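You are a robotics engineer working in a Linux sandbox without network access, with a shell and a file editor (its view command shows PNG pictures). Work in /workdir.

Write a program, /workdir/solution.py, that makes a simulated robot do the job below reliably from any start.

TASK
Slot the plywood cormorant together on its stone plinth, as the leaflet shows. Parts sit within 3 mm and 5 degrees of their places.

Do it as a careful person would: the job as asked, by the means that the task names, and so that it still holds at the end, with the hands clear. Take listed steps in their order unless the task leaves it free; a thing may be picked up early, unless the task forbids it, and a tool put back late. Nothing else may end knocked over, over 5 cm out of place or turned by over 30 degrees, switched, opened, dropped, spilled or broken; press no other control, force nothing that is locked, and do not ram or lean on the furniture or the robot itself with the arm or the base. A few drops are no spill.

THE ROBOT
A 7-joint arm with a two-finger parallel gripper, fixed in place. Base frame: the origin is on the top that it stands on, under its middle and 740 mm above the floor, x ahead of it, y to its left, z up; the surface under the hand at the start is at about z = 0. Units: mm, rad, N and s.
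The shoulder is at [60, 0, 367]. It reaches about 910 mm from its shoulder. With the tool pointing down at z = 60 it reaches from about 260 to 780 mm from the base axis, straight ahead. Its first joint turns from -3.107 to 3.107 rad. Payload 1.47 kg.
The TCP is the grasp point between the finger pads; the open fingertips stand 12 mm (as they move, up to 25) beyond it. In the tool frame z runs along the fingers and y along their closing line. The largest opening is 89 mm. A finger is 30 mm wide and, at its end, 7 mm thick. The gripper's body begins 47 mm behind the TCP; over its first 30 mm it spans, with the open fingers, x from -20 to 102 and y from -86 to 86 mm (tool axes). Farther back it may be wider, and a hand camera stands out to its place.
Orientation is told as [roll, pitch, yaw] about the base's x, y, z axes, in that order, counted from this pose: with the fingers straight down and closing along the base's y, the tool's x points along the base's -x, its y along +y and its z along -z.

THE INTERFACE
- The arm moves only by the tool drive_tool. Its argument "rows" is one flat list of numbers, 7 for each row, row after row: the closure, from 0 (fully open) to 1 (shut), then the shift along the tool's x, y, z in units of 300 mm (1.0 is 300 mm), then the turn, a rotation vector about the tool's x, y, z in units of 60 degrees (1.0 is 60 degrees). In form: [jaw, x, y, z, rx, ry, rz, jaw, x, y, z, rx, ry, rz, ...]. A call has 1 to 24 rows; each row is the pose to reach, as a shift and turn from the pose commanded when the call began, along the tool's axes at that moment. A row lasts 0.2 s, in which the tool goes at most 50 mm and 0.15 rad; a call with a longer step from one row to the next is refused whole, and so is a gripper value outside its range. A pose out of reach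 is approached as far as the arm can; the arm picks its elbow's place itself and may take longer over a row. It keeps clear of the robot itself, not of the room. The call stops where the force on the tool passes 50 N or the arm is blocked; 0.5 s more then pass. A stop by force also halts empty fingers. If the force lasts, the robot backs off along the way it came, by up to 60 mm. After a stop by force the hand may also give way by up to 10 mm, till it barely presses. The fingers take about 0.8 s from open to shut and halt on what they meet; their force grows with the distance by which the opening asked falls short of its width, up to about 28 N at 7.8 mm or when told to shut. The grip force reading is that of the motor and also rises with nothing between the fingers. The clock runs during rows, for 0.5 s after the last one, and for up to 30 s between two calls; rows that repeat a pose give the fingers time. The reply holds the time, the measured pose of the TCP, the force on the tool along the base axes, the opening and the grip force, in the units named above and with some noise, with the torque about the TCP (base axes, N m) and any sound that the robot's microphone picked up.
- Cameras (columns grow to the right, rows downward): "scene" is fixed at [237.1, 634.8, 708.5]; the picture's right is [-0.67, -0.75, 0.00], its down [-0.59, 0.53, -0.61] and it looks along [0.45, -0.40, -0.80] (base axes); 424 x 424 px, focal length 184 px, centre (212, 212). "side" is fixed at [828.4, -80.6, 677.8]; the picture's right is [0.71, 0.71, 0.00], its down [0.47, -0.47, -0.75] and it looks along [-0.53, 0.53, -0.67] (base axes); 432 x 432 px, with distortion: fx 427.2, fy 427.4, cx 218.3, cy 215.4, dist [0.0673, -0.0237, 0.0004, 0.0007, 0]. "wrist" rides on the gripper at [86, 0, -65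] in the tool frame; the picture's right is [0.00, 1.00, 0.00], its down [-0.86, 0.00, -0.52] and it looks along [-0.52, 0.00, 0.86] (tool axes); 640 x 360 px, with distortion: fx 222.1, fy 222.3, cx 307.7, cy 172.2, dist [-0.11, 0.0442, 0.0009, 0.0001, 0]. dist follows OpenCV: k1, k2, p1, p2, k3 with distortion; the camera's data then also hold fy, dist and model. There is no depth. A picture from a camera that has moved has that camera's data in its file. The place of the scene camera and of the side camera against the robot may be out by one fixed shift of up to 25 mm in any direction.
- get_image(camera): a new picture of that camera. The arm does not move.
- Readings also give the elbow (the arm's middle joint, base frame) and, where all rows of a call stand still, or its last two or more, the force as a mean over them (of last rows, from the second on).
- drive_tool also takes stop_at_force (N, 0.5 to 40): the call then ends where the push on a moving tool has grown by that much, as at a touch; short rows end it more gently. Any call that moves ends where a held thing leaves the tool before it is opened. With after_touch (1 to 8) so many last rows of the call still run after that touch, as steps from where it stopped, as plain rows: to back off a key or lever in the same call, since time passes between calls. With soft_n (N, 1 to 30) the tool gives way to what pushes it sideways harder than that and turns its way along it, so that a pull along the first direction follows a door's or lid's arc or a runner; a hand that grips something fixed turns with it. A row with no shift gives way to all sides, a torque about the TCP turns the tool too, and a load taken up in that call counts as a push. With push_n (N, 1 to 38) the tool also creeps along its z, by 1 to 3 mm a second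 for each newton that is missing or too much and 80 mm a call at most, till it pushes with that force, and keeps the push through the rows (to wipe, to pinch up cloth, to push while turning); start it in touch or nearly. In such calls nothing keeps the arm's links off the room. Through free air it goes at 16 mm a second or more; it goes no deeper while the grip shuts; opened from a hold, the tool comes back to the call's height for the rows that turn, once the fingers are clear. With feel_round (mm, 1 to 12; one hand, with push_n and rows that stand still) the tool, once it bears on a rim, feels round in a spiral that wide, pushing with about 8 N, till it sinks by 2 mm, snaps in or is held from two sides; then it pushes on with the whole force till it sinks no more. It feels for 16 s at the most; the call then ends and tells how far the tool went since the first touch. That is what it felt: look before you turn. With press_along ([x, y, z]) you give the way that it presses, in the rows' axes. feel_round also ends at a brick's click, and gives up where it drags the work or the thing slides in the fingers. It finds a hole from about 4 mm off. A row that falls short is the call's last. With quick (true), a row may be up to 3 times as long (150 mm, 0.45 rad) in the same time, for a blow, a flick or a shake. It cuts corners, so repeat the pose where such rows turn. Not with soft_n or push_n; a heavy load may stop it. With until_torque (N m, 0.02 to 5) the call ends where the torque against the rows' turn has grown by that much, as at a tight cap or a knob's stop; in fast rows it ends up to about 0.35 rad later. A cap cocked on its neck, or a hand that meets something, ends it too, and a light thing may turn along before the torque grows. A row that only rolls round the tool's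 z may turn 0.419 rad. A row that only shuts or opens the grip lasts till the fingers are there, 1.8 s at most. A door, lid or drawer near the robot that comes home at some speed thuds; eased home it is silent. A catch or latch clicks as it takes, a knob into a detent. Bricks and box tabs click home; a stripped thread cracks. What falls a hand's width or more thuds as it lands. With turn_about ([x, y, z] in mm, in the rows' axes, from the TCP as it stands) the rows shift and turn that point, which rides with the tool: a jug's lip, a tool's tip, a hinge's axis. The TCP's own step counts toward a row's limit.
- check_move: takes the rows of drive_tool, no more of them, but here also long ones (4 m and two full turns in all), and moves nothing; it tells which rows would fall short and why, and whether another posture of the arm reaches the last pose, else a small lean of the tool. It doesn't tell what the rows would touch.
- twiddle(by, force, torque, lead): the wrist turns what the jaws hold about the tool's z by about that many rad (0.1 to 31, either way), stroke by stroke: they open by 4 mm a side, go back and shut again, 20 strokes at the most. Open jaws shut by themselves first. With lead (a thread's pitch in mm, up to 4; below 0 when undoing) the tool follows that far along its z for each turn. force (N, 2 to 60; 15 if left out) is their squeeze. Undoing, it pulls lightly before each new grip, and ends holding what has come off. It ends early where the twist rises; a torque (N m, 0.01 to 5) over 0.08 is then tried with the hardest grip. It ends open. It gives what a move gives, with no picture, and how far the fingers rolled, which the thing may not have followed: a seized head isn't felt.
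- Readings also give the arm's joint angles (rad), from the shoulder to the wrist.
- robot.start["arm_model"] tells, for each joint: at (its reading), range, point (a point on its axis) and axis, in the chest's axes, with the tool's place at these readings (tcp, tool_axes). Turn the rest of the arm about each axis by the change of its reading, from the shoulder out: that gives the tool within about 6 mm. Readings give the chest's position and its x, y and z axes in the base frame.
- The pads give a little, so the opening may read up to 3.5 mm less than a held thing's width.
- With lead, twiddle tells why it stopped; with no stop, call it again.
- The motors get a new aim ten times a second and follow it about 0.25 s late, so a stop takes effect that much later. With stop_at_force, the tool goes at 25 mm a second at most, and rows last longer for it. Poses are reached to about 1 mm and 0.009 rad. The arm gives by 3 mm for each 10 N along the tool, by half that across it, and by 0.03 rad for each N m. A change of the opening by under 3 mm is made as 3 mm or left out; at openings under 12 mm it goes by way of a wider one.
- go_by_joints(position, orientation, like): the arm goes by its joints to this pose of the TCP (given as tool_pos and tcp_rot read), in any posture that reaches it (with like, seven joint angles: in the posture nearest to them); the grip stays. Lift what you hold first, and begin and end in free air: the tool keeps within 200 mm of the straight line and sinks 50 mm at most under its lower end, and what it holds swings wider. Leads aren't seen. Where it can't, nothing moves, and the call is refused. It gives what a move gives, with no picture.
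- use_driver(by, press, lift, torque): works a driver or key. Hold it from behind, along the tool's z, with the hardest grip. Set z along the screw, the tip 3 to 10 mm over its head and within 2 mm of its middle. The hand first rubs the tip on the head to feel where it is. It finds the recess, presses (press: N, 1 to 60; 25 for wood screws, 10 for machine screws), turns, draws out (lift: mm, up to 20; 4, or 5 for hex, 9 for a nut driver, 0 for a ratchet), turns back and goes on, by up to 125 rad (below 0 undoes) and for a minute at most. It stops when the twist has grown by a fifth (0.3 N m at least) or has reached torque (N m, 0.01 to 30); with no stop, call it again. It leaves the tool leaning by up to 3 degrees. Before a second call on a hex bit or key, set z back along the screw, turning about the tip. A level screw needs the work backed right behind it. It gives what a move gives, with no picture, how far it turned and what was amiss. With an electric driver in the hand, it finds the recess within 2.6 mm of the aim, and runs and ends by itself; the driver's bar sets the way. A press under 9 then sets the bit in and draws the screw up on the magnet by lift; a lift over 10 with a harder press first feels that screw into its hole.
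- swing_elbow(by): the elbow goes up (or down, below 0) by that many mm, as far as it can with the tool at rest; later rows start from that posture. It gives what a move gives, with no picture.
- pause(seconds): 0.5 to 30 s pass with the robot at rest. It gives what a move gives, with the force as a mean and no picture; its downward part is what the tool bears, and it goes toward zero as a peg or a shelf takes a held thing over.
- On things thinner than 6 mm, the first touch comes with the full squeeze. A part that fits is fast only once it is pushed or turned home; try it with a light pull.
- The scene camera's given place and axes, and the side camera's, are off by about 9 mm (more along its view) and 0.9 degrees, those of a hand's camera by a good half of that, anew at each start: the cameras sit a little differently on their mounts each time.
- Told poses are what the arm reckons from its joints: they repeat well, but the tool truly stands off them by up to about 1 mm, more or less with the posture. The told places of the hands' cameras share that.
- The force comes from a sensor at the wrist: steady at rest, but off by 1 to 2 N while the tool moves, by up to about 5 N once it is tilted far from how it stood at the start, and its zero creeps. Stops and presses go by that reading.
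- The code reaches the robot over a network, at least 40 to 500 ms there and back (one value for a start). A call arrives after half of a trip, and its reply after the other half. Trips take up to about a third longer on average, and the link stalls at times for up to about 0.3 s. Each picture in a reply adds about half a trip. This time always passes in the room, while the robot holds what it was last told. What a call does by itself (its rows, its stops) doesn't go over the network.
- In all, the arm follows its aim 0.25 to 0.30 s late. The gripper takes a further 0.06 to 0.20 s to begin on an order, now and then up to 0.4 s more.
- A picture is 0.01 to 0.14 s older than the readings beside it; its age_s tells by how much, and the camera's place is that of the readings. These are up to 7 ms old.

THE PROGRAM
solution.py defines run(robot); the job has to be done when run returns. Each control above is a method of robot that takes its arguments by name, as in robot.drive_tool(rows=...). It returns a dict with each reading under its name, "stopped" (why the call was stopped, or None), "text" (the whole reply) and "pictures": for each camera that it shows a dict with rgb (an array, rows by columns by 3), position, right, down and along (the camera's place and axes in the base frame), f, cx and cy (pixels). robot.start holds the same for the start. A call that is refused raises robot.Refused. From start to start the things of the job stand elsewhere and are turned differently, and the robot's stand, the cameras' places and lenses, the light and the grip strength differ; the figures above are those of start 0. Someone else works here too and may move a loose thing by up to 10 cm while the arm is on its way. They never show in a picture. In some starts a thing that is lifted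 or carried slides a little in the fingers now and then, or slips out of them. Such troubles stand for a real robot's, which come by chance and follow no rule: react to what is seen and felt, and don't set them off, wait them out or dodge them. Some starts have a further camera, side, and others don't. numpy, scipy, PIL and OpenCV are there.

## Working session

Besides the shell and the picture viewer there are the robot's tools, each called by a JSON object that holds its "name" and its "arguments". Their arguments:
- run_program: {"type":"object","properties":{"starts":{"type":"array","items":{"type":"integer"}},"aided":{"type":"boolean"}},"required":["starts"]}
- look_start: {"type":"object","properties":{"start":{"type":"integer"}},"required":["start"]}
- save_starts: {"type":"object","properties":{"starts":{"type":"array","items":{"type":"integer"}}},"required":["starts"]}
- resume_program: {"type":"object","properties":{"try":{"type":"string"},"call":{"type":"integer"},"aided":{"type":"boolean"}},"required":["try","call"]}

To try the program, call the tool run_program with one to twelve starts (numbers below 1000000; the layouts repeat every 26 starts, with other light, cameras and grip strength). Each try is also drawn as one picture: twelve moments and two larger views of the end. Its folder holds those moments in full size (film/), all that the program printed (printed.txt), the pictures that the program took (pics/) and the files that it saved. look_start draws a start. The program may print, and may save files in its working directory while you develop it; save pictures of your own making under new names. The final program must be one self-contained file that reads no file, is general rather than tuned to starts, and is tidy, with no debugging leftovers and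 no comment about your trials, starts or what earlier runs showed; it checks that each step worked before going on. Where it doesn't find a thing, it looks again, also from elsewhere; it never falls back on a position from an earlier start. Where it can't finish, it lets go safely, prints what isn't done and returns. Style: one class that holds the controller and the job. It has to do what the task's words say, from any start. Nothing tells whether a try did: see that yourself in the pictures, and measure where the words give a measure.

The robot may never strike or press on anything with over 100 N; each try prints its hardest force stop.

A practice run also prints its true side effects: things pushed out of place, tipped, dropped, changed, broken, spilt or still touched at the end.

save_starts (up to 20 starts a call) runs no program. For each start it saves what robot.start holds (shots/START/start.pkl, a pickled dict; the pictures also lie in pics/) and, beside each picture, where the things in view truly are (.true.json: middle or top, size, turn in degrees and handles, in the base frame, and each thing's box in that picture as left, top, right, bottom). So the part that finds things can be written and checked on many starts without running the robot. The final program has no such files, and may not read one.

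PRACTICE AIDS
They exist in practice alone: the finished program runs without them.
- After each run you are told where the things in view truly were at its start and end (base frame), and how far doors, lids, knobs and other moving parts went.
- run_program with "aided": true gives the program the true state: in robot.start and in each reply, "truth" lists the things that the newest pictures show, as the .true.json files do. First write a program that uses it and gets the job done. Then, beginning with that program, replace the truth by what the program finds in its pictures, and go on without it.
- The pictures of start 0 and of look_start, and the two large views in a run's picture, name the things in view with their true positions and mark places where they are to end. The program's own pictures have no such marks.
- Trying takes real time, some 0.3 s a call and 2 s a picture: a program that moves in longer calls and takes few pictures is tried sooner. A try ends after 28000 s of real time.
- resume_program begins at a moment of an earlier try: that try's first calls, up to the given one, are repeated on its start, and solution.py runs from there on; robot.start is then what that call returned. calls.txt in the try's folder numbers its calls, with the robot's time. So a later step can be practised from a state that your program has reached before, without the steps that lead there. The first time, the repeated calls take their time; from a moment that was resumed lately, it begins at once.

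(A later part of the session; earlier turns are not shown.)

View /workdir/tmp/all_scene.png

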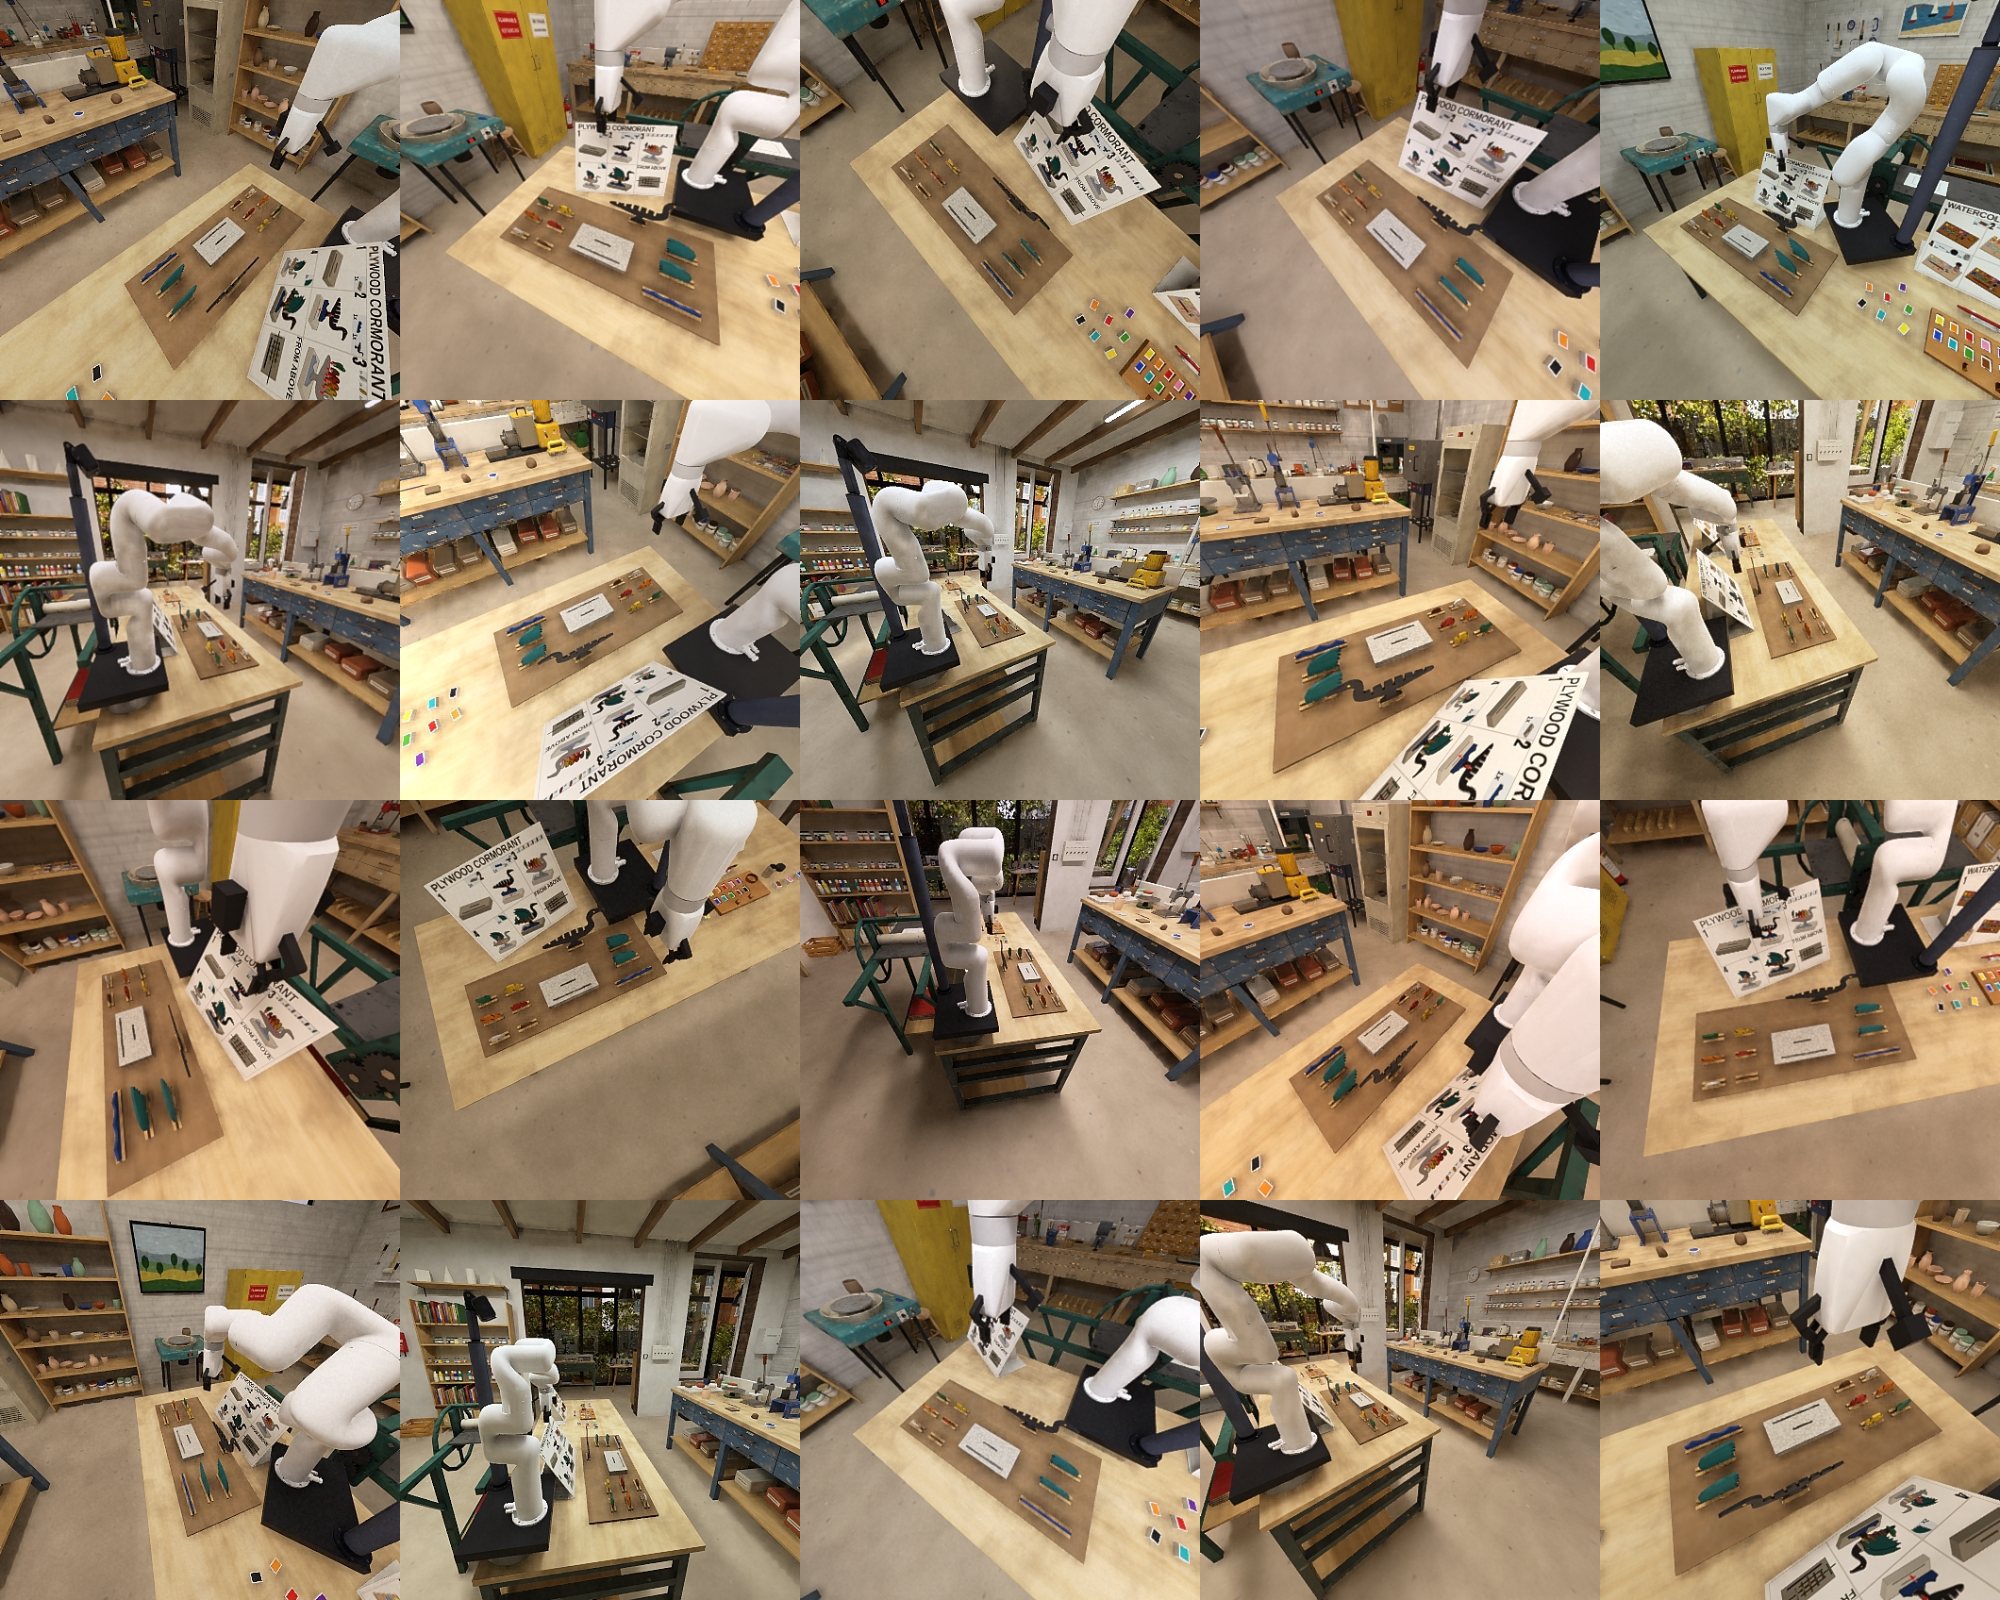

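View /workdir/tmp/all_side.png

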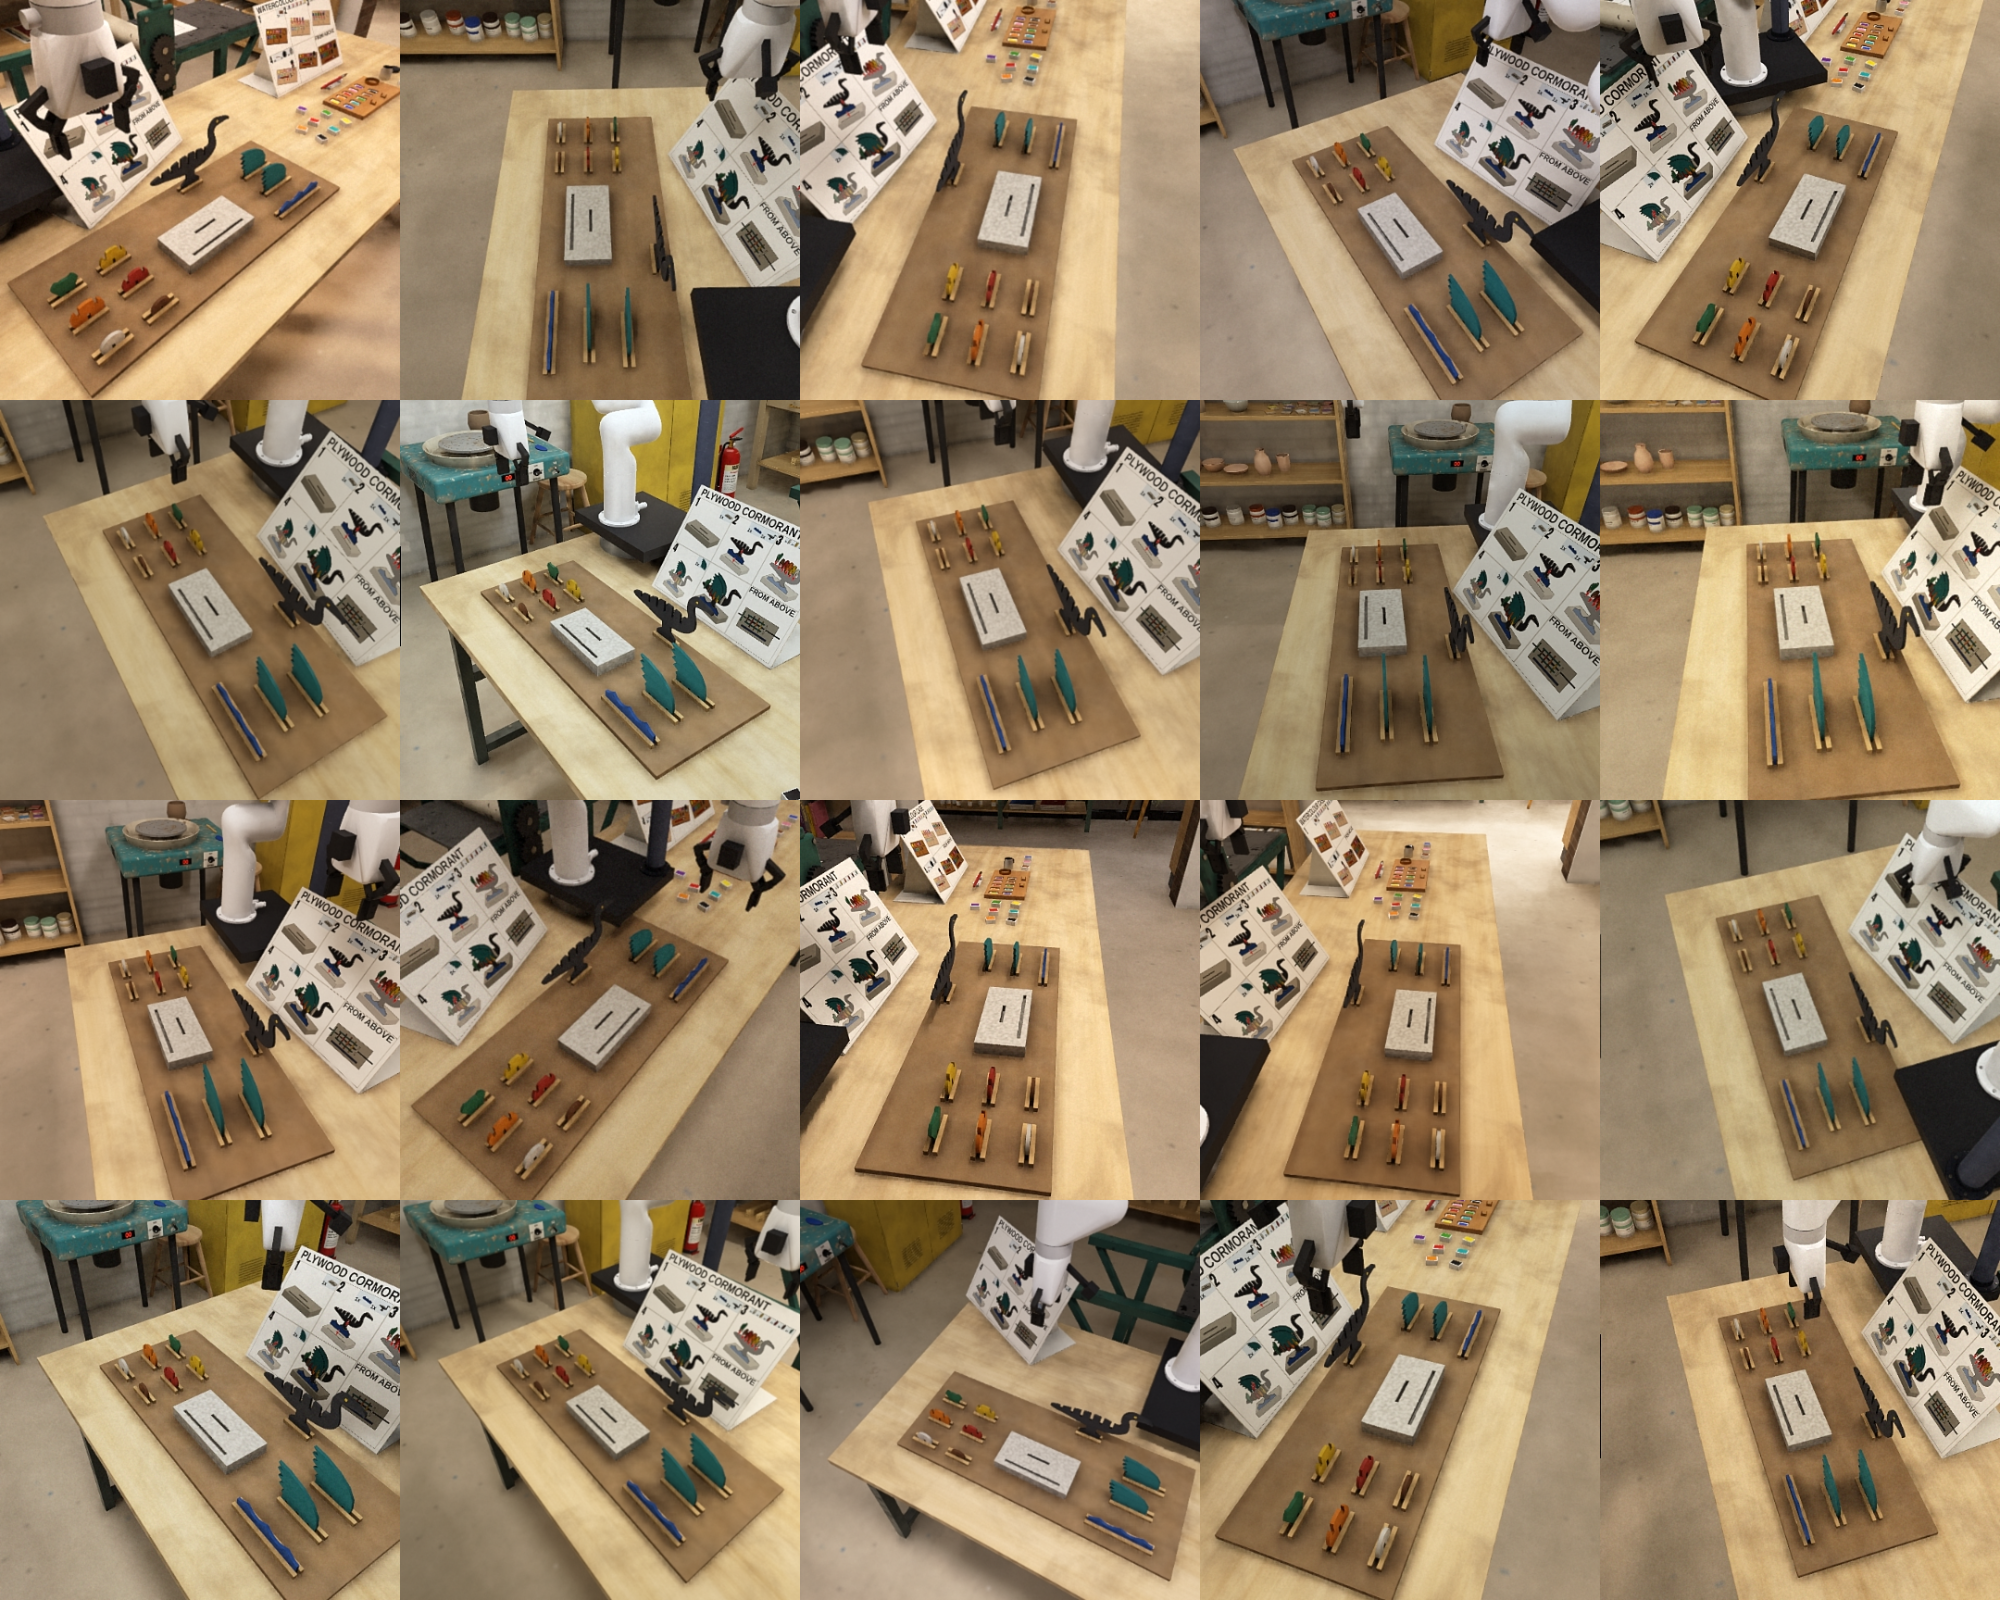

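View /workdir/tmp/all_wrist.png

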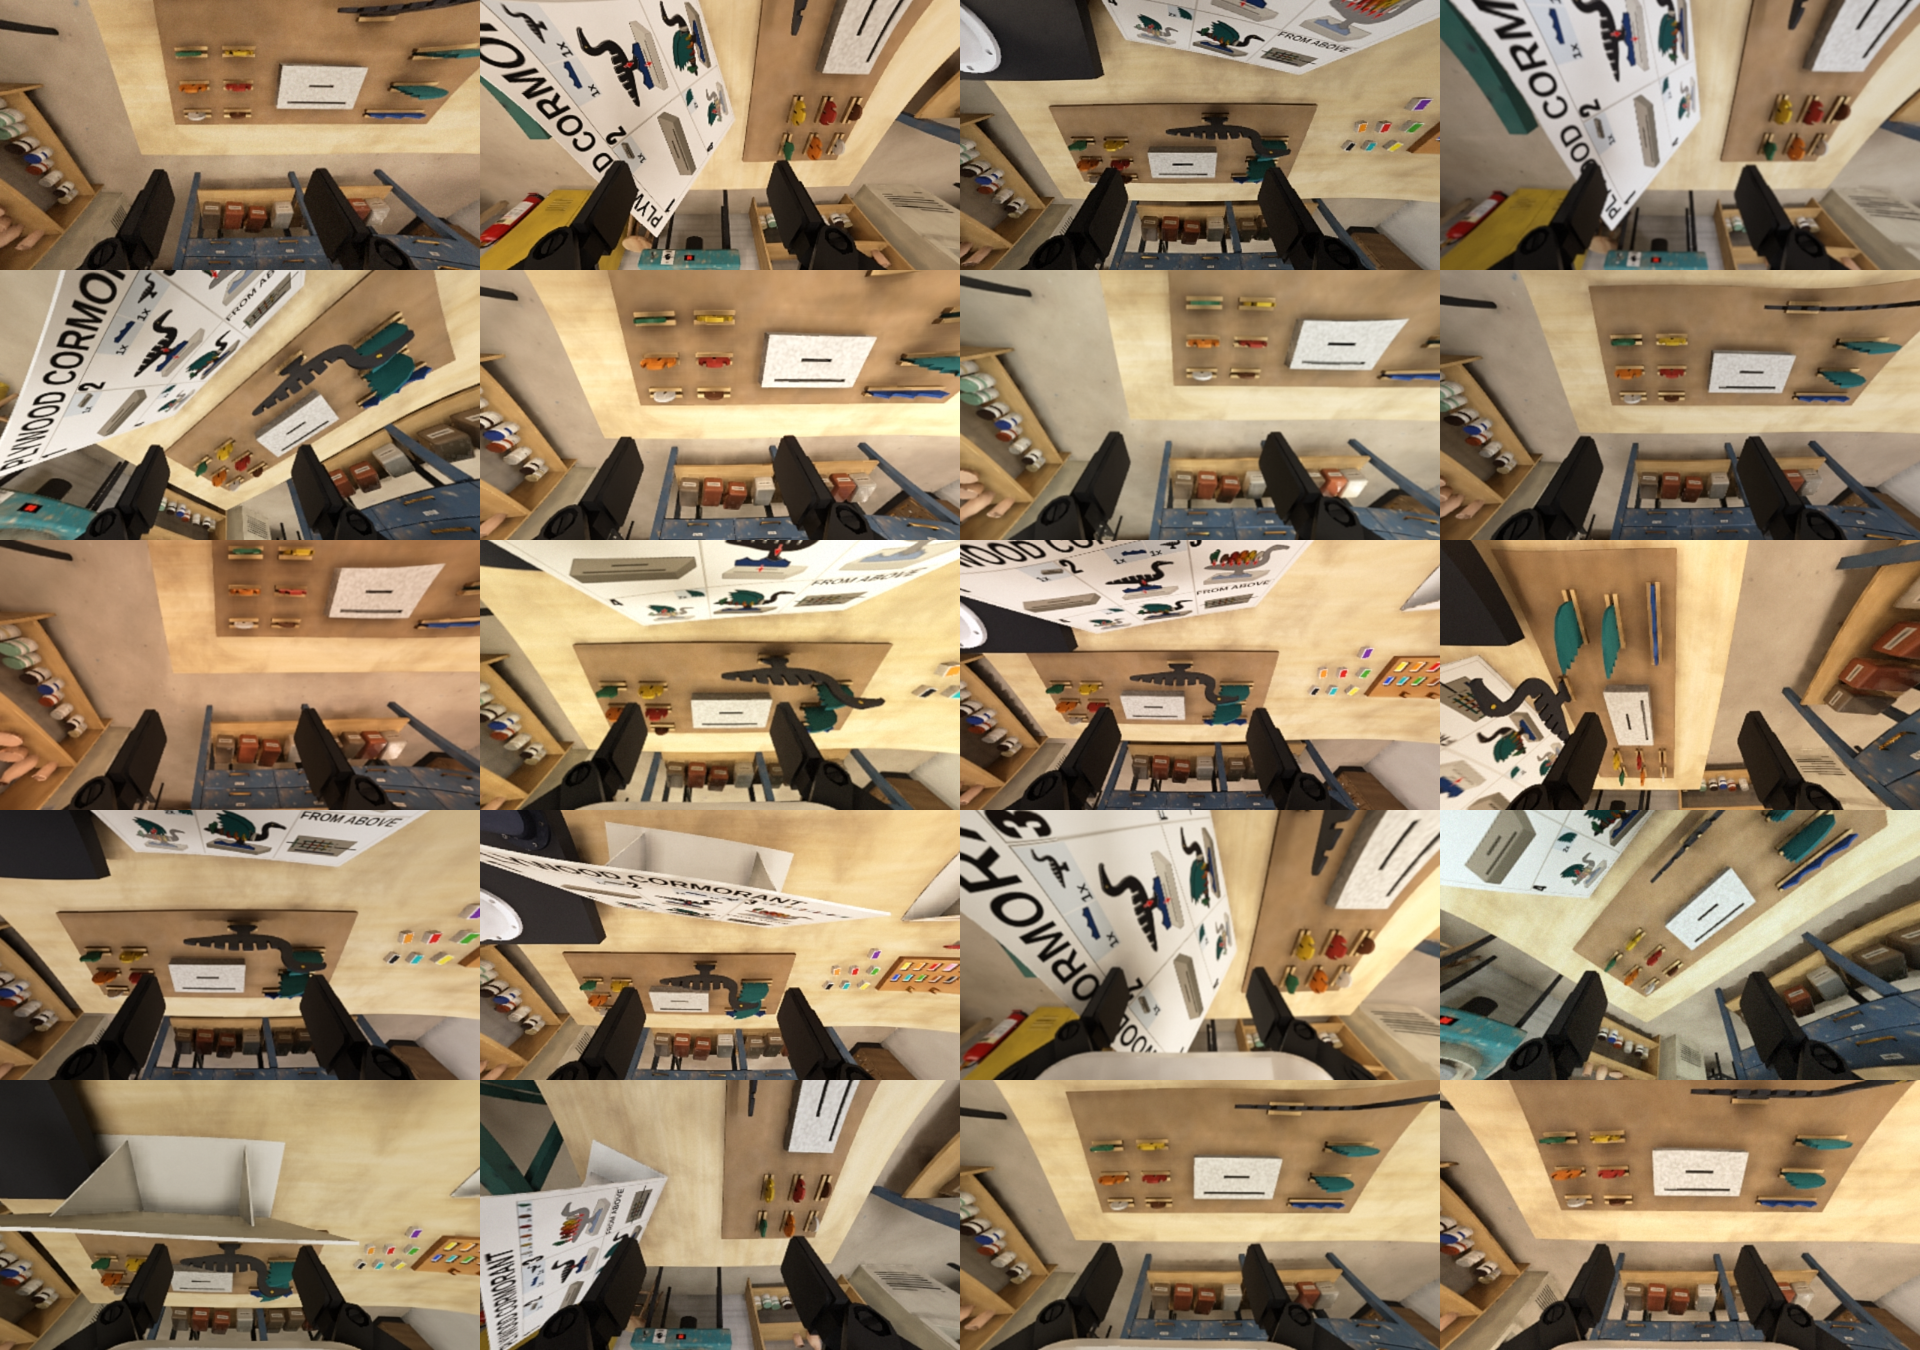

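{"name": "save_starts", "arguments": {"starts": [20,21,22,23,24,25,26,27,28,29,30,31,32,33,34,35,36,37,38,39]}}

```text
shots/20: start.pkl, pics/000_scene.true.json, pics/000_wrist.true.json, pics/000_side.true.json
shots/21: start.pkl, pics/000_scene.true.json, pics/000_wrist.true.json, pics/000_side.true.json
shots/22: start.pkl, pics/000_scene.true.json, pics/000_wrist.true.json, pics/000_side.true.json
shots/23: start.pkl, pics/000_scene.true.json, pics/000_wrist.true.json, pics/000_side.true.json
shots/24: start.pkl, pics/000_scene.true.json, pics/000_wrist.true.json, pics/000_side.true.json
shots/25: start.pkl, pics/000_scene.true.json, pics/000_wrist.true.json, pics/000_side.true.json
shots/26: start.pkl, pics/000_scene.true.json, pics/000_wrist.true.json, pics/000_side.true.json
shots/27: start.pkl, pics/000_scene.true.json, pics/000_wrist.true.json, pics/000_side.true.json
shots/28: start.pkl, pics/000_scene.true.json, pics/000_wrist.true.json, pics/000_side.true.json
shots/29: start.pkl, pics/000_scene.true.json, pics/000_wrist.true.json, pics/000_side.true.json
shots/30: start.pkl, pics/000_scene.true.json, pics/000_wrist.true.json, pics/000_side.true.json
shots/31: start.pkl, pics/000_scene.true.json, pics/000_wrist.true.json, pics/000_side.true.json
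shots/32: start.pkl, pics/000_scene.true.json, pics/000_wrist.true.json, pics/000_side.true.json
shots/33: start.pkl, pics/000_scene.true.json, pics/000_wrist.true.json, pics/000_side.true.json
shots/34: start.pkl, pics/000_scene.true.json, pics/000_wrist.true.json, pics/000_side.true.json
shots/35: start.pkl, pics/000_scene.true.json, pics/000_wrist.true.json, pics/000_side.true.json
shots/36: start.pkl, pics/000_scene.true.json, pics/000_wrist.true.json, pics/000_side.true.json
shots/37: start.pkl, pics/000_scene.true.json, pics/000_wrist.true.json, pics/000_side.true.json
shots/38: start.pkl, pics/000_scene.true.json, pics/000_wrist.true.json, pics/000_side.true.json
shots/39: start.pkl, pics/000_scene.true.json, pics/000_wrist.true.json, pics/000_side.true.json
```

```bash
cd /workdir; cat > tmp/tab.py <<'E'
import json,glob,pickle,numpy as np
from scipy.spatial.transform import Rotation as Ro
np.set_printoptions(precision=2,suppress=True,linewidth=200)
R0=np.diag([-1.,1,-1])
for s in range(40):
    d=pickle.load(open(f'shots/{s}/start.pkl','rb'))
    seen={}
    for f in glob.glob(f'shots/{s}/pics/*.true.json'):
        for t in json.load(open(f))['things']:
            if 'size' not in t: print('     odd',t); continue
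            seen[(t['name'],tuple(t['centre']))]=t
    g=lambda n:[t for k,t in seen.items() if k[0]==n]
    w=d['pictures']['wrist']
    R=Ro.from_euler('xyz',d['tcp_rot']).as_matrix()@R0
    cp=R.T@(w['position']-d['tool_pos'])
    wave=g('plywood wave')[0]; lf=g('cormorant leaflet'); pl=g('stone plinth')
    yaw=np.radians(wave['yaw']); u=np.array([np.cos(yaw),np.sin(yaw)]); v=np.array([-u[1],u[0]])
    c=np.array(wave['centre'][:2])-240*u+110*v
    loc=lambda t:np.array([(np.array(t['centre'][:2])-c)@u,(np.array(t['centre'][:2])-c)@v])
    print(s,'board',c.round(),wave['yaw'],'z',wave['foot_top_z'][0],'pl',loc(pl[0]) if pl else None,'leaf',(loc(lf[0]).round(),lf[0]['yaw']-wave['yaw']) if lf else None,'cam',cp.round(),R.T@w['along'],w['f'],w['cx'],w['cy'],w['dist'][:2],list(d['pictures'])[2:], 'tcp',d['tool_pos'][2], set(k[0] for k in seen)-{'plywood wave','cormorant leaflet','stone plinth','plywood rib','plywood wing','tail fan','cormorant body section','sculpture board'})
E
python3 tmp/tab.py
```

```text
0 board [380. 370.] 90.0 z 12.0 pl [  0. -36.] leaf None cam [ 86.   1. -64.] [-0.52 -0.    0.85] 222.1 307.7 172.2 [-0.11  0.04] ['side'] tcp 354.4 set()
1 board [330. 380.] -180.0 z 12.0 pl [ -0. -36.] leaf (array([-62., 341.]), 19.0) cam [ 85.  -0. -64.] [-0.52 -0.    0.86] 222.1 307.7 172.2 [-0.11  0.04] ['side'] tcp 315.2 set()
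2 board [380. 370.] 90.0 z 12.0 pl [  0. -36.] leaf (array([105., 360.]), -11.0) cam [ 87.   1. -64.] [-0.52  0.    0.86] 222.1 307.7 172.2 [-0.11  0.04] ['side'] tcp 350.9 set()
3 board [330. 380.] -180.0 z 12.0 pl None leaf (array([-42., 354.]), 10.0) cam [ 85.  -0. -64.] [-0.52  0.    0.86] 222.1 307.7 172.2 [-0.11  0.04] ['side'] tcp 307.3 set()
4 board [502. -35.] 135.0 z 12.0 pl [  0.29 -37.17] leaf (array([ -9., 311.]), 1.0) cam [ 87.  -0. -64.] [-0.52  0.    0.86] 222.1 307.7 172.2 [-0.11  0.04] ['side'] tcp 306.0 set()
5 board [430. 320.] 90.0 z 12.0 pl [  0. -37.] leaf (array([ 59., 283.]), -4.0) cam [ 86.  -1. -64.] [-0.52 -0.    0.85] 222.1 307.7 172.2 [-0.11  0.04] ['side'] tcp 276.2 set()
6 board [380. 370.] 90.0 z 12.0 pl [  0. -37.] leaf None cam [ 87.  -0. -64.] [-0.52 -0.    0.86] 222.1 307.7 172.2 [-0.11  0.04] ['side'] tcp 328.8 set()
7 board [430. 370.] 90.0 z 12.0 pl [  0. -36.] leaf None cam [ 86.  -1. -64.] [-0.52 -0.    0.86] 222.1 307.7 172.2 [-0.11  0.04] ['side'] tcp 353.6 set()
8 board [380. 320.] 90.0 z 12.0 pl None leaf None cam [ 87.   0. -64.] [-0.52  0.    0.86] 222.1 307.7 172.2 [-0.11  0.04] ['side'] tcp 365.1 set()
9 board [430. 370.] 90.0 z 12.0 pl [  0. -37.] leaf (array([  8., 301.]), 5.0) cam [ 86.   0. -64.] [-0.52 -0.    0.85] 222.1 307.7 172.2 [-0.11  0.04] ['side'] tcp 279.8 set()
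10 board [330. 370.] 90.0 z 12.0 pl None leaf (array([ 56., 332.]), 9.0) cam [ 87.  -0. -64.] [-0.52 -0.    0.86] 222.1 307.7 172.2 [-0.11  0.04] ['side'] tcp 362.7 set()
11 board [380. 330.] -180.0 z 12.0 pl [ -0. -36.] leaf None cam [ 87.   0. -64.] [-0.52 -0.    0.86] 222.1 307.7 172.2 [-0.11  0.04] ['side'] tcp 271.8 set()
12 board [380. 370.] 90.0 z 12.0 pl [  0. -37.] leaf (array([ 85., 359.]), -4.0) cam [ 87.  -1. -64.] [-0.52  0.    0.86] 222.1 307.7 172.2 [-0.11  0.04] ['side'] tcp 311.0 set()
     odd {'name': 'etching press drive gear', 'centre': [-172.0, 750.0, 70.0], 'moves': 'turns', 'axis': [-1.0, 0.0, 0.0], 'pivot': [-172.0, 750.0, 70.0], 'now': 0.0, 'shut_open': [0.0, 360.0], 'box': [491, -167, 696, -37]}
     odd {'name': 'etching press drive gear', 'centre': [-172.0, 750.0, 70.0], 'moves': 'turns', 'axis': [-1.0, 0.0, 0.0], 'pivot': [-172.0, 750.0, 70.0], 'now': 0.0, 'shut_open': [0.0, 360.0]}
     odd {'name': 'etching press drive gear', 'centre': [-172.0, 750.0, 70.0], 'moves': 'turns', 'axis': [-1.0, 0.0, 0.0], 'pivot': [-172.0, 750.0, 70.0], 'now': 0.0, 'shut_open': [0.0, 360.0]}
13 board [380. 370.] 90.0 z 12.0 pl None leaf (array([ 74., 363.]), -9.0) cam [ 86.   1. -64.] [-0.52  0.    0.86] 222.1 307.7 172.2 [-0.11  0.04] ['side'] tcp 357.7 set()
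14 board [380. 330.] -180.0 z 12.0 pl [ -0. -36.] leaf (array([-47., 336.]), 16.0) cam [ 86.   1. -64.] [-0.52  0.    0.86] 222.1 307.7 172.2 [-0.11  0.04] ['side'] tcp 258.7 set()
15 board [502. -35.] 135.0 z 12.0 pl [  0.29 -37.17] leaf (array([ 14., 297.]), 1.0) cam [ 86.  -1. -64.] [-0.52 -0.    0.86] 222.1 307.7 172.2 [-0.11  0.04] ['side'] tcp 349.6 set()
     odd {'name': 'etching press drive gear', 'centre': [-122.0, 750.0, 70.0], 'moves': 'turns', 'axis': [-1.0, 0.0, 0.0], 'pivot': [-122.0, 750.0, 70.0], 'now': 0.0, 'shut_open': [0.0, 360.0], 'box': [558, -440, 1132, -72]}
     odd {'name': 'etching press drive gear', 'centre': [-122.0, 750.0, 70.0], 'moves': 'turns', 'axis': [-1.0, 0.0, 0.0], 'pivot': [-122.0, 750.0, 70.0], 'now': 0.0, 'shut_open': [0.0, 360.0]}
     odd {'name': 'etching press drive gear', 'centre': [-122.0, 750.0, 70.0], 'moves': 'turns', 'axis': [-1.0, 0.0, 0.0], 'pivot': [-122.0, 750.0, 70.0], 'now': 0.0, 'shut_open': [0.0, 360.0]}
16 board [430. 370.] 90.0 z 12.0 pl None leaf (array([-10., 294.]), -2.0) cam [ 86.   0. -64.] [-0.52 -0.    0.86] 222.1 307.7 172.2 [-0.11  0.04] ['side'] tcp 298.1 set()
17 board [330. 380.] -180.0 z 12.0 pl [ -0. -36.] leaf (array([-304.,  477.]), 330.0) cam [ 86.   1. -64.] [-0.52 -0.    0.86] 222.1 307.7 172.2 [-0.11  0.04] ['side'] tcp 339.5 set()
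18 board [430. 320.] 90.0 z 12.0 pl [  0. -37.] leaf (array([ 36., 287.]), -2.0) cam [ 86.  -1. -64.] [-0.52  0.    0.86] 222.1 307.7 172.2 [-0.11  0.04] ['side'] tcp 342.2 set()
19 board [430. 370.] 90.0 z 12.0 pl [  0. -36.] leaf (array([ -4., 318.]), 4.0) cam [ 87.  -1. -64.] [-0.52 -0.    0.85] 222.1 307.7 172.2 [-0.11  0.04] ['side'] tcp 319.5 set()
20 board [330. 380.] -180.0 z 12.0 pl [ -0. -36.] leaf (array([-62., 349.]), 11.0) cam [ 85.  -0. -64.] [-0.52  0.    0.86] 222.1 307.7 172.2 [-0.11  0.04] ['side'] tcp 268.9 set()
21 board [380. 320.] 90.0 z 12.0 pl [  0. -37.] leaf (array([ 45., 286.]), 7.0) cam [ 86.   1. -64.] [-0.52  0.    0.86] 222.1 307.7 172.2 [-0.11  0.04] ['side'] tcp 337.2 set()
22 board [502. -35.] 135.0 z 12.0 pl [  0.29 -37.17] leaf (array([  8., 279.]), -1.0) cam [ 87.  -0. -64.] [-0.52  0.    0.86] 222.1 307.7 172.2 [-0.11  0.04] ['side'] tcp 314.5 set()
23 board [330. 380.] -180.0 z 12.0 pl [ -0. -36.] leaf None cam [ 86.  -1. -64.] [-0.52 -0.    0.86] 222.1 307.7 172.2 [-0.11  0.04] ['side'] tcp 288.2 set()
24 board [502. -35.] 135.0 z 12.0 pl [  0.29 -37.17] leaf (array([-22., 313.]), 4.0) cam [ 87.  -0. -64.] [-0.52  0.    0.86] 222.1 307.7 172.2 [-0.11  0.04] ['side'] tcp 338.2 set()
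25 board [330. 380.] -180.0 z 12.0 pl [ -0. -36.] leaf (array([-34., 358.]), 9.0) cam [ 86.  -1. -64.] [-0.52 -0.    0.86] 222.1 307.7 172.2 [-0.11  0.04] ['side'] tcp 315.1 set()
26 board [380. 370.] 90.0 z 12.0 pl [  0. -37.] leaf None cam [ 87.  -0. -64.] [-0.52 -0.    0.86] 222.1 307.7 172.2 [-0.11  0.04] ['side'] tcp 269.1 set()
27 board [330. 380.] -180.0 z 12.0 pl [ -0. -36.] leaf None cam [ 86.   0. -64.] [-0.52  0.    0.86] 222.1 307.7 172.2 [-0.11  0.04] ['side'] tcp 320.7 set()
28 board [380. 370.] 90.0 z 12.0 pl None leaf None cam [ 87.  -1. -64.] [-0.52  0.    0.86] 222.1 307.7 172.2 [-0.11  0.04] ['side'] tcp 360.1 set()
29 board [330. 380.] -180.0 z 12.0 pl [ -0. -36.] leaf None cam [ 87.  -0. -64.] [-0.52  0.    0.86] 222.1 307.7 172.2 [-0.11  0.04] ['side'] tcp 271.7 set()
30 board [502. -35.] 135.0 z 12.0 pl [  0.29 -37.17] leaf (array([ -9., 311.]), 1.0) cam [ 87.   1. -64.] [-0.52  0.    0.86] 222.1 307.7 172.2 [-0.11  0.04] ['side'] tcp 359.4 set()
31 board [430. 320.] 90.0 z 12.0 pl [  0. -37.] leaf None cam [ 87.  -0. -64.] [-0.52  0.    0.86] 222.1 307.7 172.2 [-0.11  0.04] ['side'] tcp 283.9 set()
32 board [380. 370.] 90.0 z 12.0 pl [  0. -37.] leaf None cam [ 86.   1. -64.] [-0.52  0.    0.86] 222.1 307.7 172.2 [-0.11  0.04] ['side'] tcp 263.2 set()
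33 board [430. 370.] 90.0 z 12.0 pl [  0. -37.] leaf None cam [ 87.   1. -64.] [-0.52  0.    0.86] 222.1 307.7 172.2 [-0.11  0.04] ['side'] tcp 294.6 set()
34 board [380. 320.] 90.0 z 12.0 pl [  0. -37.] leaf (array([ 44., 307.]), 17.0) cam [ 87.   0. -64.] [-0.52 -0.    0.86] 222.1 307.7 172.2 [-0.11  0.04] ['side'] tcp 261.7 set()
35 board [430. 370.] 90.0 z 12.0 pl [  0. -37.] leaf (array([  8., 301.]), 5.0) cam [ 87.  -1. -64.] [-0.52  0.    0.86] 222.1 307.7 172.2 [-0.11  0.04] ['side'] tcp 281.8 set()
36 board [330. 370.] 90.0 z 12.0 pl [  0. -37.] leaf (array([ 56., 332.]), 9.0) cam [ 86.   1. -64.] [-0.52  0.    0.86] 222.1 307.7 172.2 [-0.11  0.04] ['side'] tcp 324.1 set()
37 board [380. 330.] -180.0 z 12.0 pl [ -0. -36.] leaf (array([-49., 341.]), 15.0) cam [ 85.  -1. -64.] [-0.52  0.    0.86] 222.1 307.7 172.2 [-0.11  0.04] ['side'] tcp 349.1 set()
38 board [380. 370.] 90.0 z 12.0 pl [  0. -37.] leaf (array([ 85., 359.]), -4.0) cam [ 84.   0. -62.] [-0.52  0.    0.86] 222.1 307.7 172.2 [-0.11  0.04] ['side'] tcp 329.6 set()
39 board [380. 370.] 90.0 z 12.0 pl [  0. -37.] leaf None cam [ 87.  -1. -64.] [-0.52 -0.    0.86] 222.1 307.7 172.2 [-0.11  0.04] ['side'] tcp 274.2 set()
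```

View /workdir/runs/002_start1/pics/000_side.png

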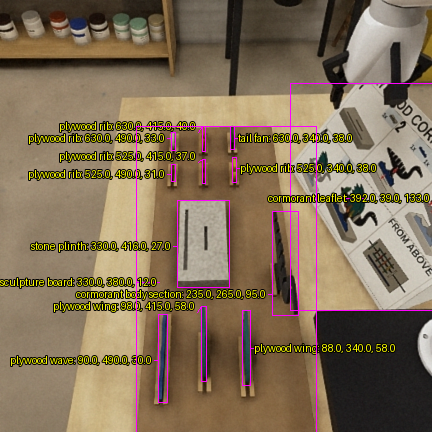

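```bash
cd /workdir; mkdir -p dev; cat > dev/base.py <<'E'
import numpy as np, pickle, time
from scipy.spatial.transform import Rotation as Ro
np.set_printoptions(precision=3,suppress=True,linewidth=200)
R0=np.diag([-1.,1,-1])
def ori(yaw,pitch=0,roll=0):
    return Ro.from_euler('z',yaw,degrees=True).as_matrix()@Ro.from_euler('xy',[roll,pitch],degrees=True).as_matrix()@R0
CAM=np.array([86.,0,-65])
class Arm:
    def __init__(s,robot):
        s.r=robot; s.last=robot.start; s.jaw=0.; s.log=[]
    def pose(s,d=None):
        d=d or s.last
        return np.array(d['tool_pos'],float),Ro.from_euler('xyz',d['tcp_rot']).as_matrix()@R0
    def rows(s,p,R,step=40,turn=0.13,hold=0):
        p0,Ra=s.pose()
        dp=Ra.T@(np.array(p)-p0); rv=Ro.from_matrix(Ra.T@R).as_rotvec()
        n=int(max(1,np.ceil(np.linalg.norm(dp)/step),np.ceil(np.linalg.norm(rv)/turn)))
        return dp,rv,n
    def move(s,p,R,step=40,hold=1,**kw):
        while True:
            dp,rv,n=s.rows(p,R,step)
            m=min(n,24-hold)
            fr=[(i+1)/n for i in range(m)]
            fr+=[fr[-1]]*hold
            rows=[]
            for f in fr: rows+=[s.jaw,*(dp*f/300),*(rv*f/(np.pi/3))]
            s.last=s.r.drive_tool(rows=[float(x) for x in rows],**kw)
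            if s.last['stopped']: print('STOP',s.last['stopped']); break
            if m==n: break
        q,Q=s.pose()
        print('move t',s.last['t'],'err',q-p,Ro.from_matrix(Q@R.T).as_rotvec(),'F',s.last['ft_force'],'J',s.last['joint angles'],list(s.last.get('pictures',{})))
        return s.last
    def shot(s,tag,cam='wrist'):
        d=s.r.get_image(camera=cam)
        s.log.append((tag,{k:v for k,v in d.items() if k!='pictures'},{k:v for k,v in s.last.items() if k!='pictures'},dict(d['pictures'][cam])))
        return d
    def camto(s,c,R):
        return s.move(np.array(c)-R@CAM,R)
    def save(s):
        pickle.dump(s.log,open('log.pkl','wb'))
E
cat > dev/e1.py <<'E'
def run(robot):
    a=Arm(robot)
    print(robot.start.get('truth'))
    p,R=a.pose()
    d=a.move([330,420,380],ori(0))
    print(d['text']); print({k:v for k,v in d.items() if k not in('pictures','text')})
    d=a.shot('a'); print(d['text']); print(list(d))
    a.move([330,420,380],ori(90))
    a.shot('b')
    a.move([300,420,380],ori(169))
    a.shot('c')
    R=ori(169,-25)
    a.camto([290,420,310],R); a.shot('leaf0')
    u=np.array([np.cos(np.radians(79)),np.sin(np.radians(79)),0]); v=np.array([-u[1],u[0],0])
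    c=np.array([20,475,0.])
    for du in (-140,0,140):
        a.camto(c+du*u-190*v+[0,0,275],R); a.shot('leafu%d'%du)
    a.save()
E
cat dev/base.py dev/e1.py > solution.py
```

```text
(no output)
```

{"name": "run_program", "arguments": {"starts": [2], "aided": true}}

```text
start 2: the program ran to its end; ended at 13 s after 14 calls; force stops 0; side effects: none; picture: runs/004_start2/film.png
truly, at the start (base frame, mm): cormorant body section middle [265.0, 465.0, 95.0], turned 90.0 degrees; plywood rib middle [490.0, 175.0, 31.0], turned 90.0 degrees; plywood rib middle [415.0, 175.0, 37.0], turned 90.0 degrees; plywood rib middle [415.0, 70.0, 40.0], turned 90.0 degrees; plywood rib middle [340.0, 175.0, 38.0], turned 90.0 degrees; plywood rib middle [490.0, 70.0, 33.0], turned 90.0 degrees; tail fan middle [340.0, 70.0, 38.0], turned 90.0 degrees; plywood wing middle [415.0, 602.0, 58.0], turned 90.0 degrees; plywood wing middle [340.0, 612.0, 58.0], turned 90.0 degrees; plywood wave middle [490.0, 610.0, 30.0], turned 90.0 degrees; cormorant leaflet middle [20.0, 475.0, 133.0], turned 79.0 degrees; sculpture board middle [380.0, 370.0, 12.0], turned 90.0 degrees; stone plinth middle [416.0, 370.0, 27.0], turned 90.0 degrees
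truly, at the end (base frame, mm): cormorant body section middle [265.0, 465.0, 95.0], turned 90.0 degrees; plywood rib middle [490.0, 175.0, 31.0], turned 90.0 degrees; plywood rib middle [415.0, 175.0, 37.0], turned 90.0 degrees; plywood rib middle [415.0, 70.0, 40.0], turned 90.0 degrees; plywood rib middle [340.0, 175.0, 38.0], turned 90.0 degrees; plywood rib middle [490.0, 70.0, 33.0], turned 90.0 degrees; tail fan middle [340.0, 70.0, 38.0], turned 90.0 degrees; plywood wing middle [415.0, 602.0, 58.0], turned 90.0 degrees; plywood wing middle [340.0, 612.0, 58.0], turned 90.0 degrees; plywood wave middle [490.0, 610.0, 30.0], turned 90.0 degrees; stone plinth middle [416.0, 370.0, 27.0], turned 90.0 degrees; sculpture board middle [380.0, 370.0, 12.0], turned 90.0 degrees; cormorant leaflet middle [20.0, 475.0, 133.0], turned 79.0 degrees
[490.0, 175.0, 31.0], 'size': [42.0, 6.0, 37.0], 'yaw': 90.0, 'tilt': 0, 'foot_top_z': [12.0, 49.0]}, {'name': 'plywood rib', 'centre': [415.0, 175.0, 37.0], 'size': [60.0, 6.0, 50.0], 'yaw': 90.0, 'tilt': 0, 'foot_top_z': [12.0, 62.0]}, {'name': 'plywood rib', 'centre': [415.0, 70.0, 40.0], 'size': [66.0, 6.0, 56.0], 'yaw': 90.0, 'tilt': 0, 'foot_top_z': [12.0, 68.0]}, {'name': 'plywood rib', 'centre': [340.0, 175.0, 38.0], 'size': [60.0, 6.0, 52.0], 'yaw': 90.0, 'tilt': 0, 'foot_top_z': [12.0, 64.0]}, {'name': 'plywood rib', 'centre': [490.0, 70.0, 33.0], 'size': [46.0, 6.0, 43.0], 'yaw': 90.0, 'tilt': 0, 'foot_top_z': [12.0, 55.0]}, {'name': 'tail fan', 'centre': [340.0, 70.0, 38.0], 'size': [54.0, 6.0, 52.0], 'yaw': 90.0, 'tilt': 0, 'foot_top_z': [12.0, 64.0]}, {'name': 'plywood wing', 'centre': [415.0, 602.0, 58.0], 'size': [104.0, 6.0, 92.0], 'yaw': 90.0, 'tilt': 0, 'foot_top_z': [12.0, 104.0]}, {'name': 'plywood wing', 'centre':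 [340.0, 612.0, 58.0], 'size': [104.0, 6.0, 92.0], 'yaw': 90.0, 'tilt': 0, 'foot_top_z': [12.0, 104.0]}, {'name': 'plywood wave', 'centre': [490.0, 610.0, 30.0], 'size': [150.0, 6.0, 36.0], 'yaw': 90.0, 'tilt': 0, 'foot_top_z': [12.0, 48.0]}, {'name': 'stone plinth', 'centre': [416.0, 370.0, 27.0], 'size': [200.0, 103.0, 30.0], 'yaw': 90.0, 'tilt': 0, 'foot_top_z': [12.0, 42.0]}, {'name': 'sculpture board', 'centre': [380.0, 370.0, 12.0], 'size': [740.0, 300.0, 23.0], 'yaw': 90.0, 'tilt': 0, 'foot_top_z': [0.0, 23.0]}, {'name': 'cormorant leaflet', 'centre': [20.0, 475.0, 133.0], 'size': [420.0, 193.0, 265.0], 'yaw': 79.0, 'tilt': 0, 'foot_top_z': [0.0, 265.0]}]}
taken
['stopped', 'text', 'taken', 'truth', 'pictures']
move t 7.4 err [-0.2 -0.3  0.6] [ 0.     0.005 -0.002] F [0.0, -0.1, 0.0] J [-0.169, 1.04, 1.859, 1.719, -0.99, 1.738, -3.032] []
move t 8.9 err [25.7  0.3  0.1] [-0.001  0.001 -1.171] F [-0.3, -0.3, 0.1] J [0.199, 1.642, 2.358, 1.682, -1.555, 2.36, -3.06] []
move t 9.9 err [139.076 -19.814  92.665] [-0.327 -0.332 -1.152] F [-0.5, -0.1, 0.3] J [0.201, 1.641, 2.356, 1.682, -1.555, 2.361, -3.06] []
move t 11.0 err [240.48   94.668 122.565] [-0.317 -0.317 -1.116] F [0.0, -0.2, 0.1] J [0.183, 1.669, 2.36, 1.73, -1.536, 2.351, -3.063] []
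move t 12.0 err [211.667 -43.76  120.565] [-0.317 -0.317 -1.116] F [0.2, 0.1, 0.2] J [0.182, 1.674, 2.358, 1.742, -1.532, 2.351, -3.056] []
move t 13.1 err [ 183.454 -179.988  119.165] [-0.315 -0.309 -1.107] F [-0.3, -0.4, 0.2] J [0.201, 1.698, 2.381, 1.742, -1.552, 2.37, -3.061] []
```

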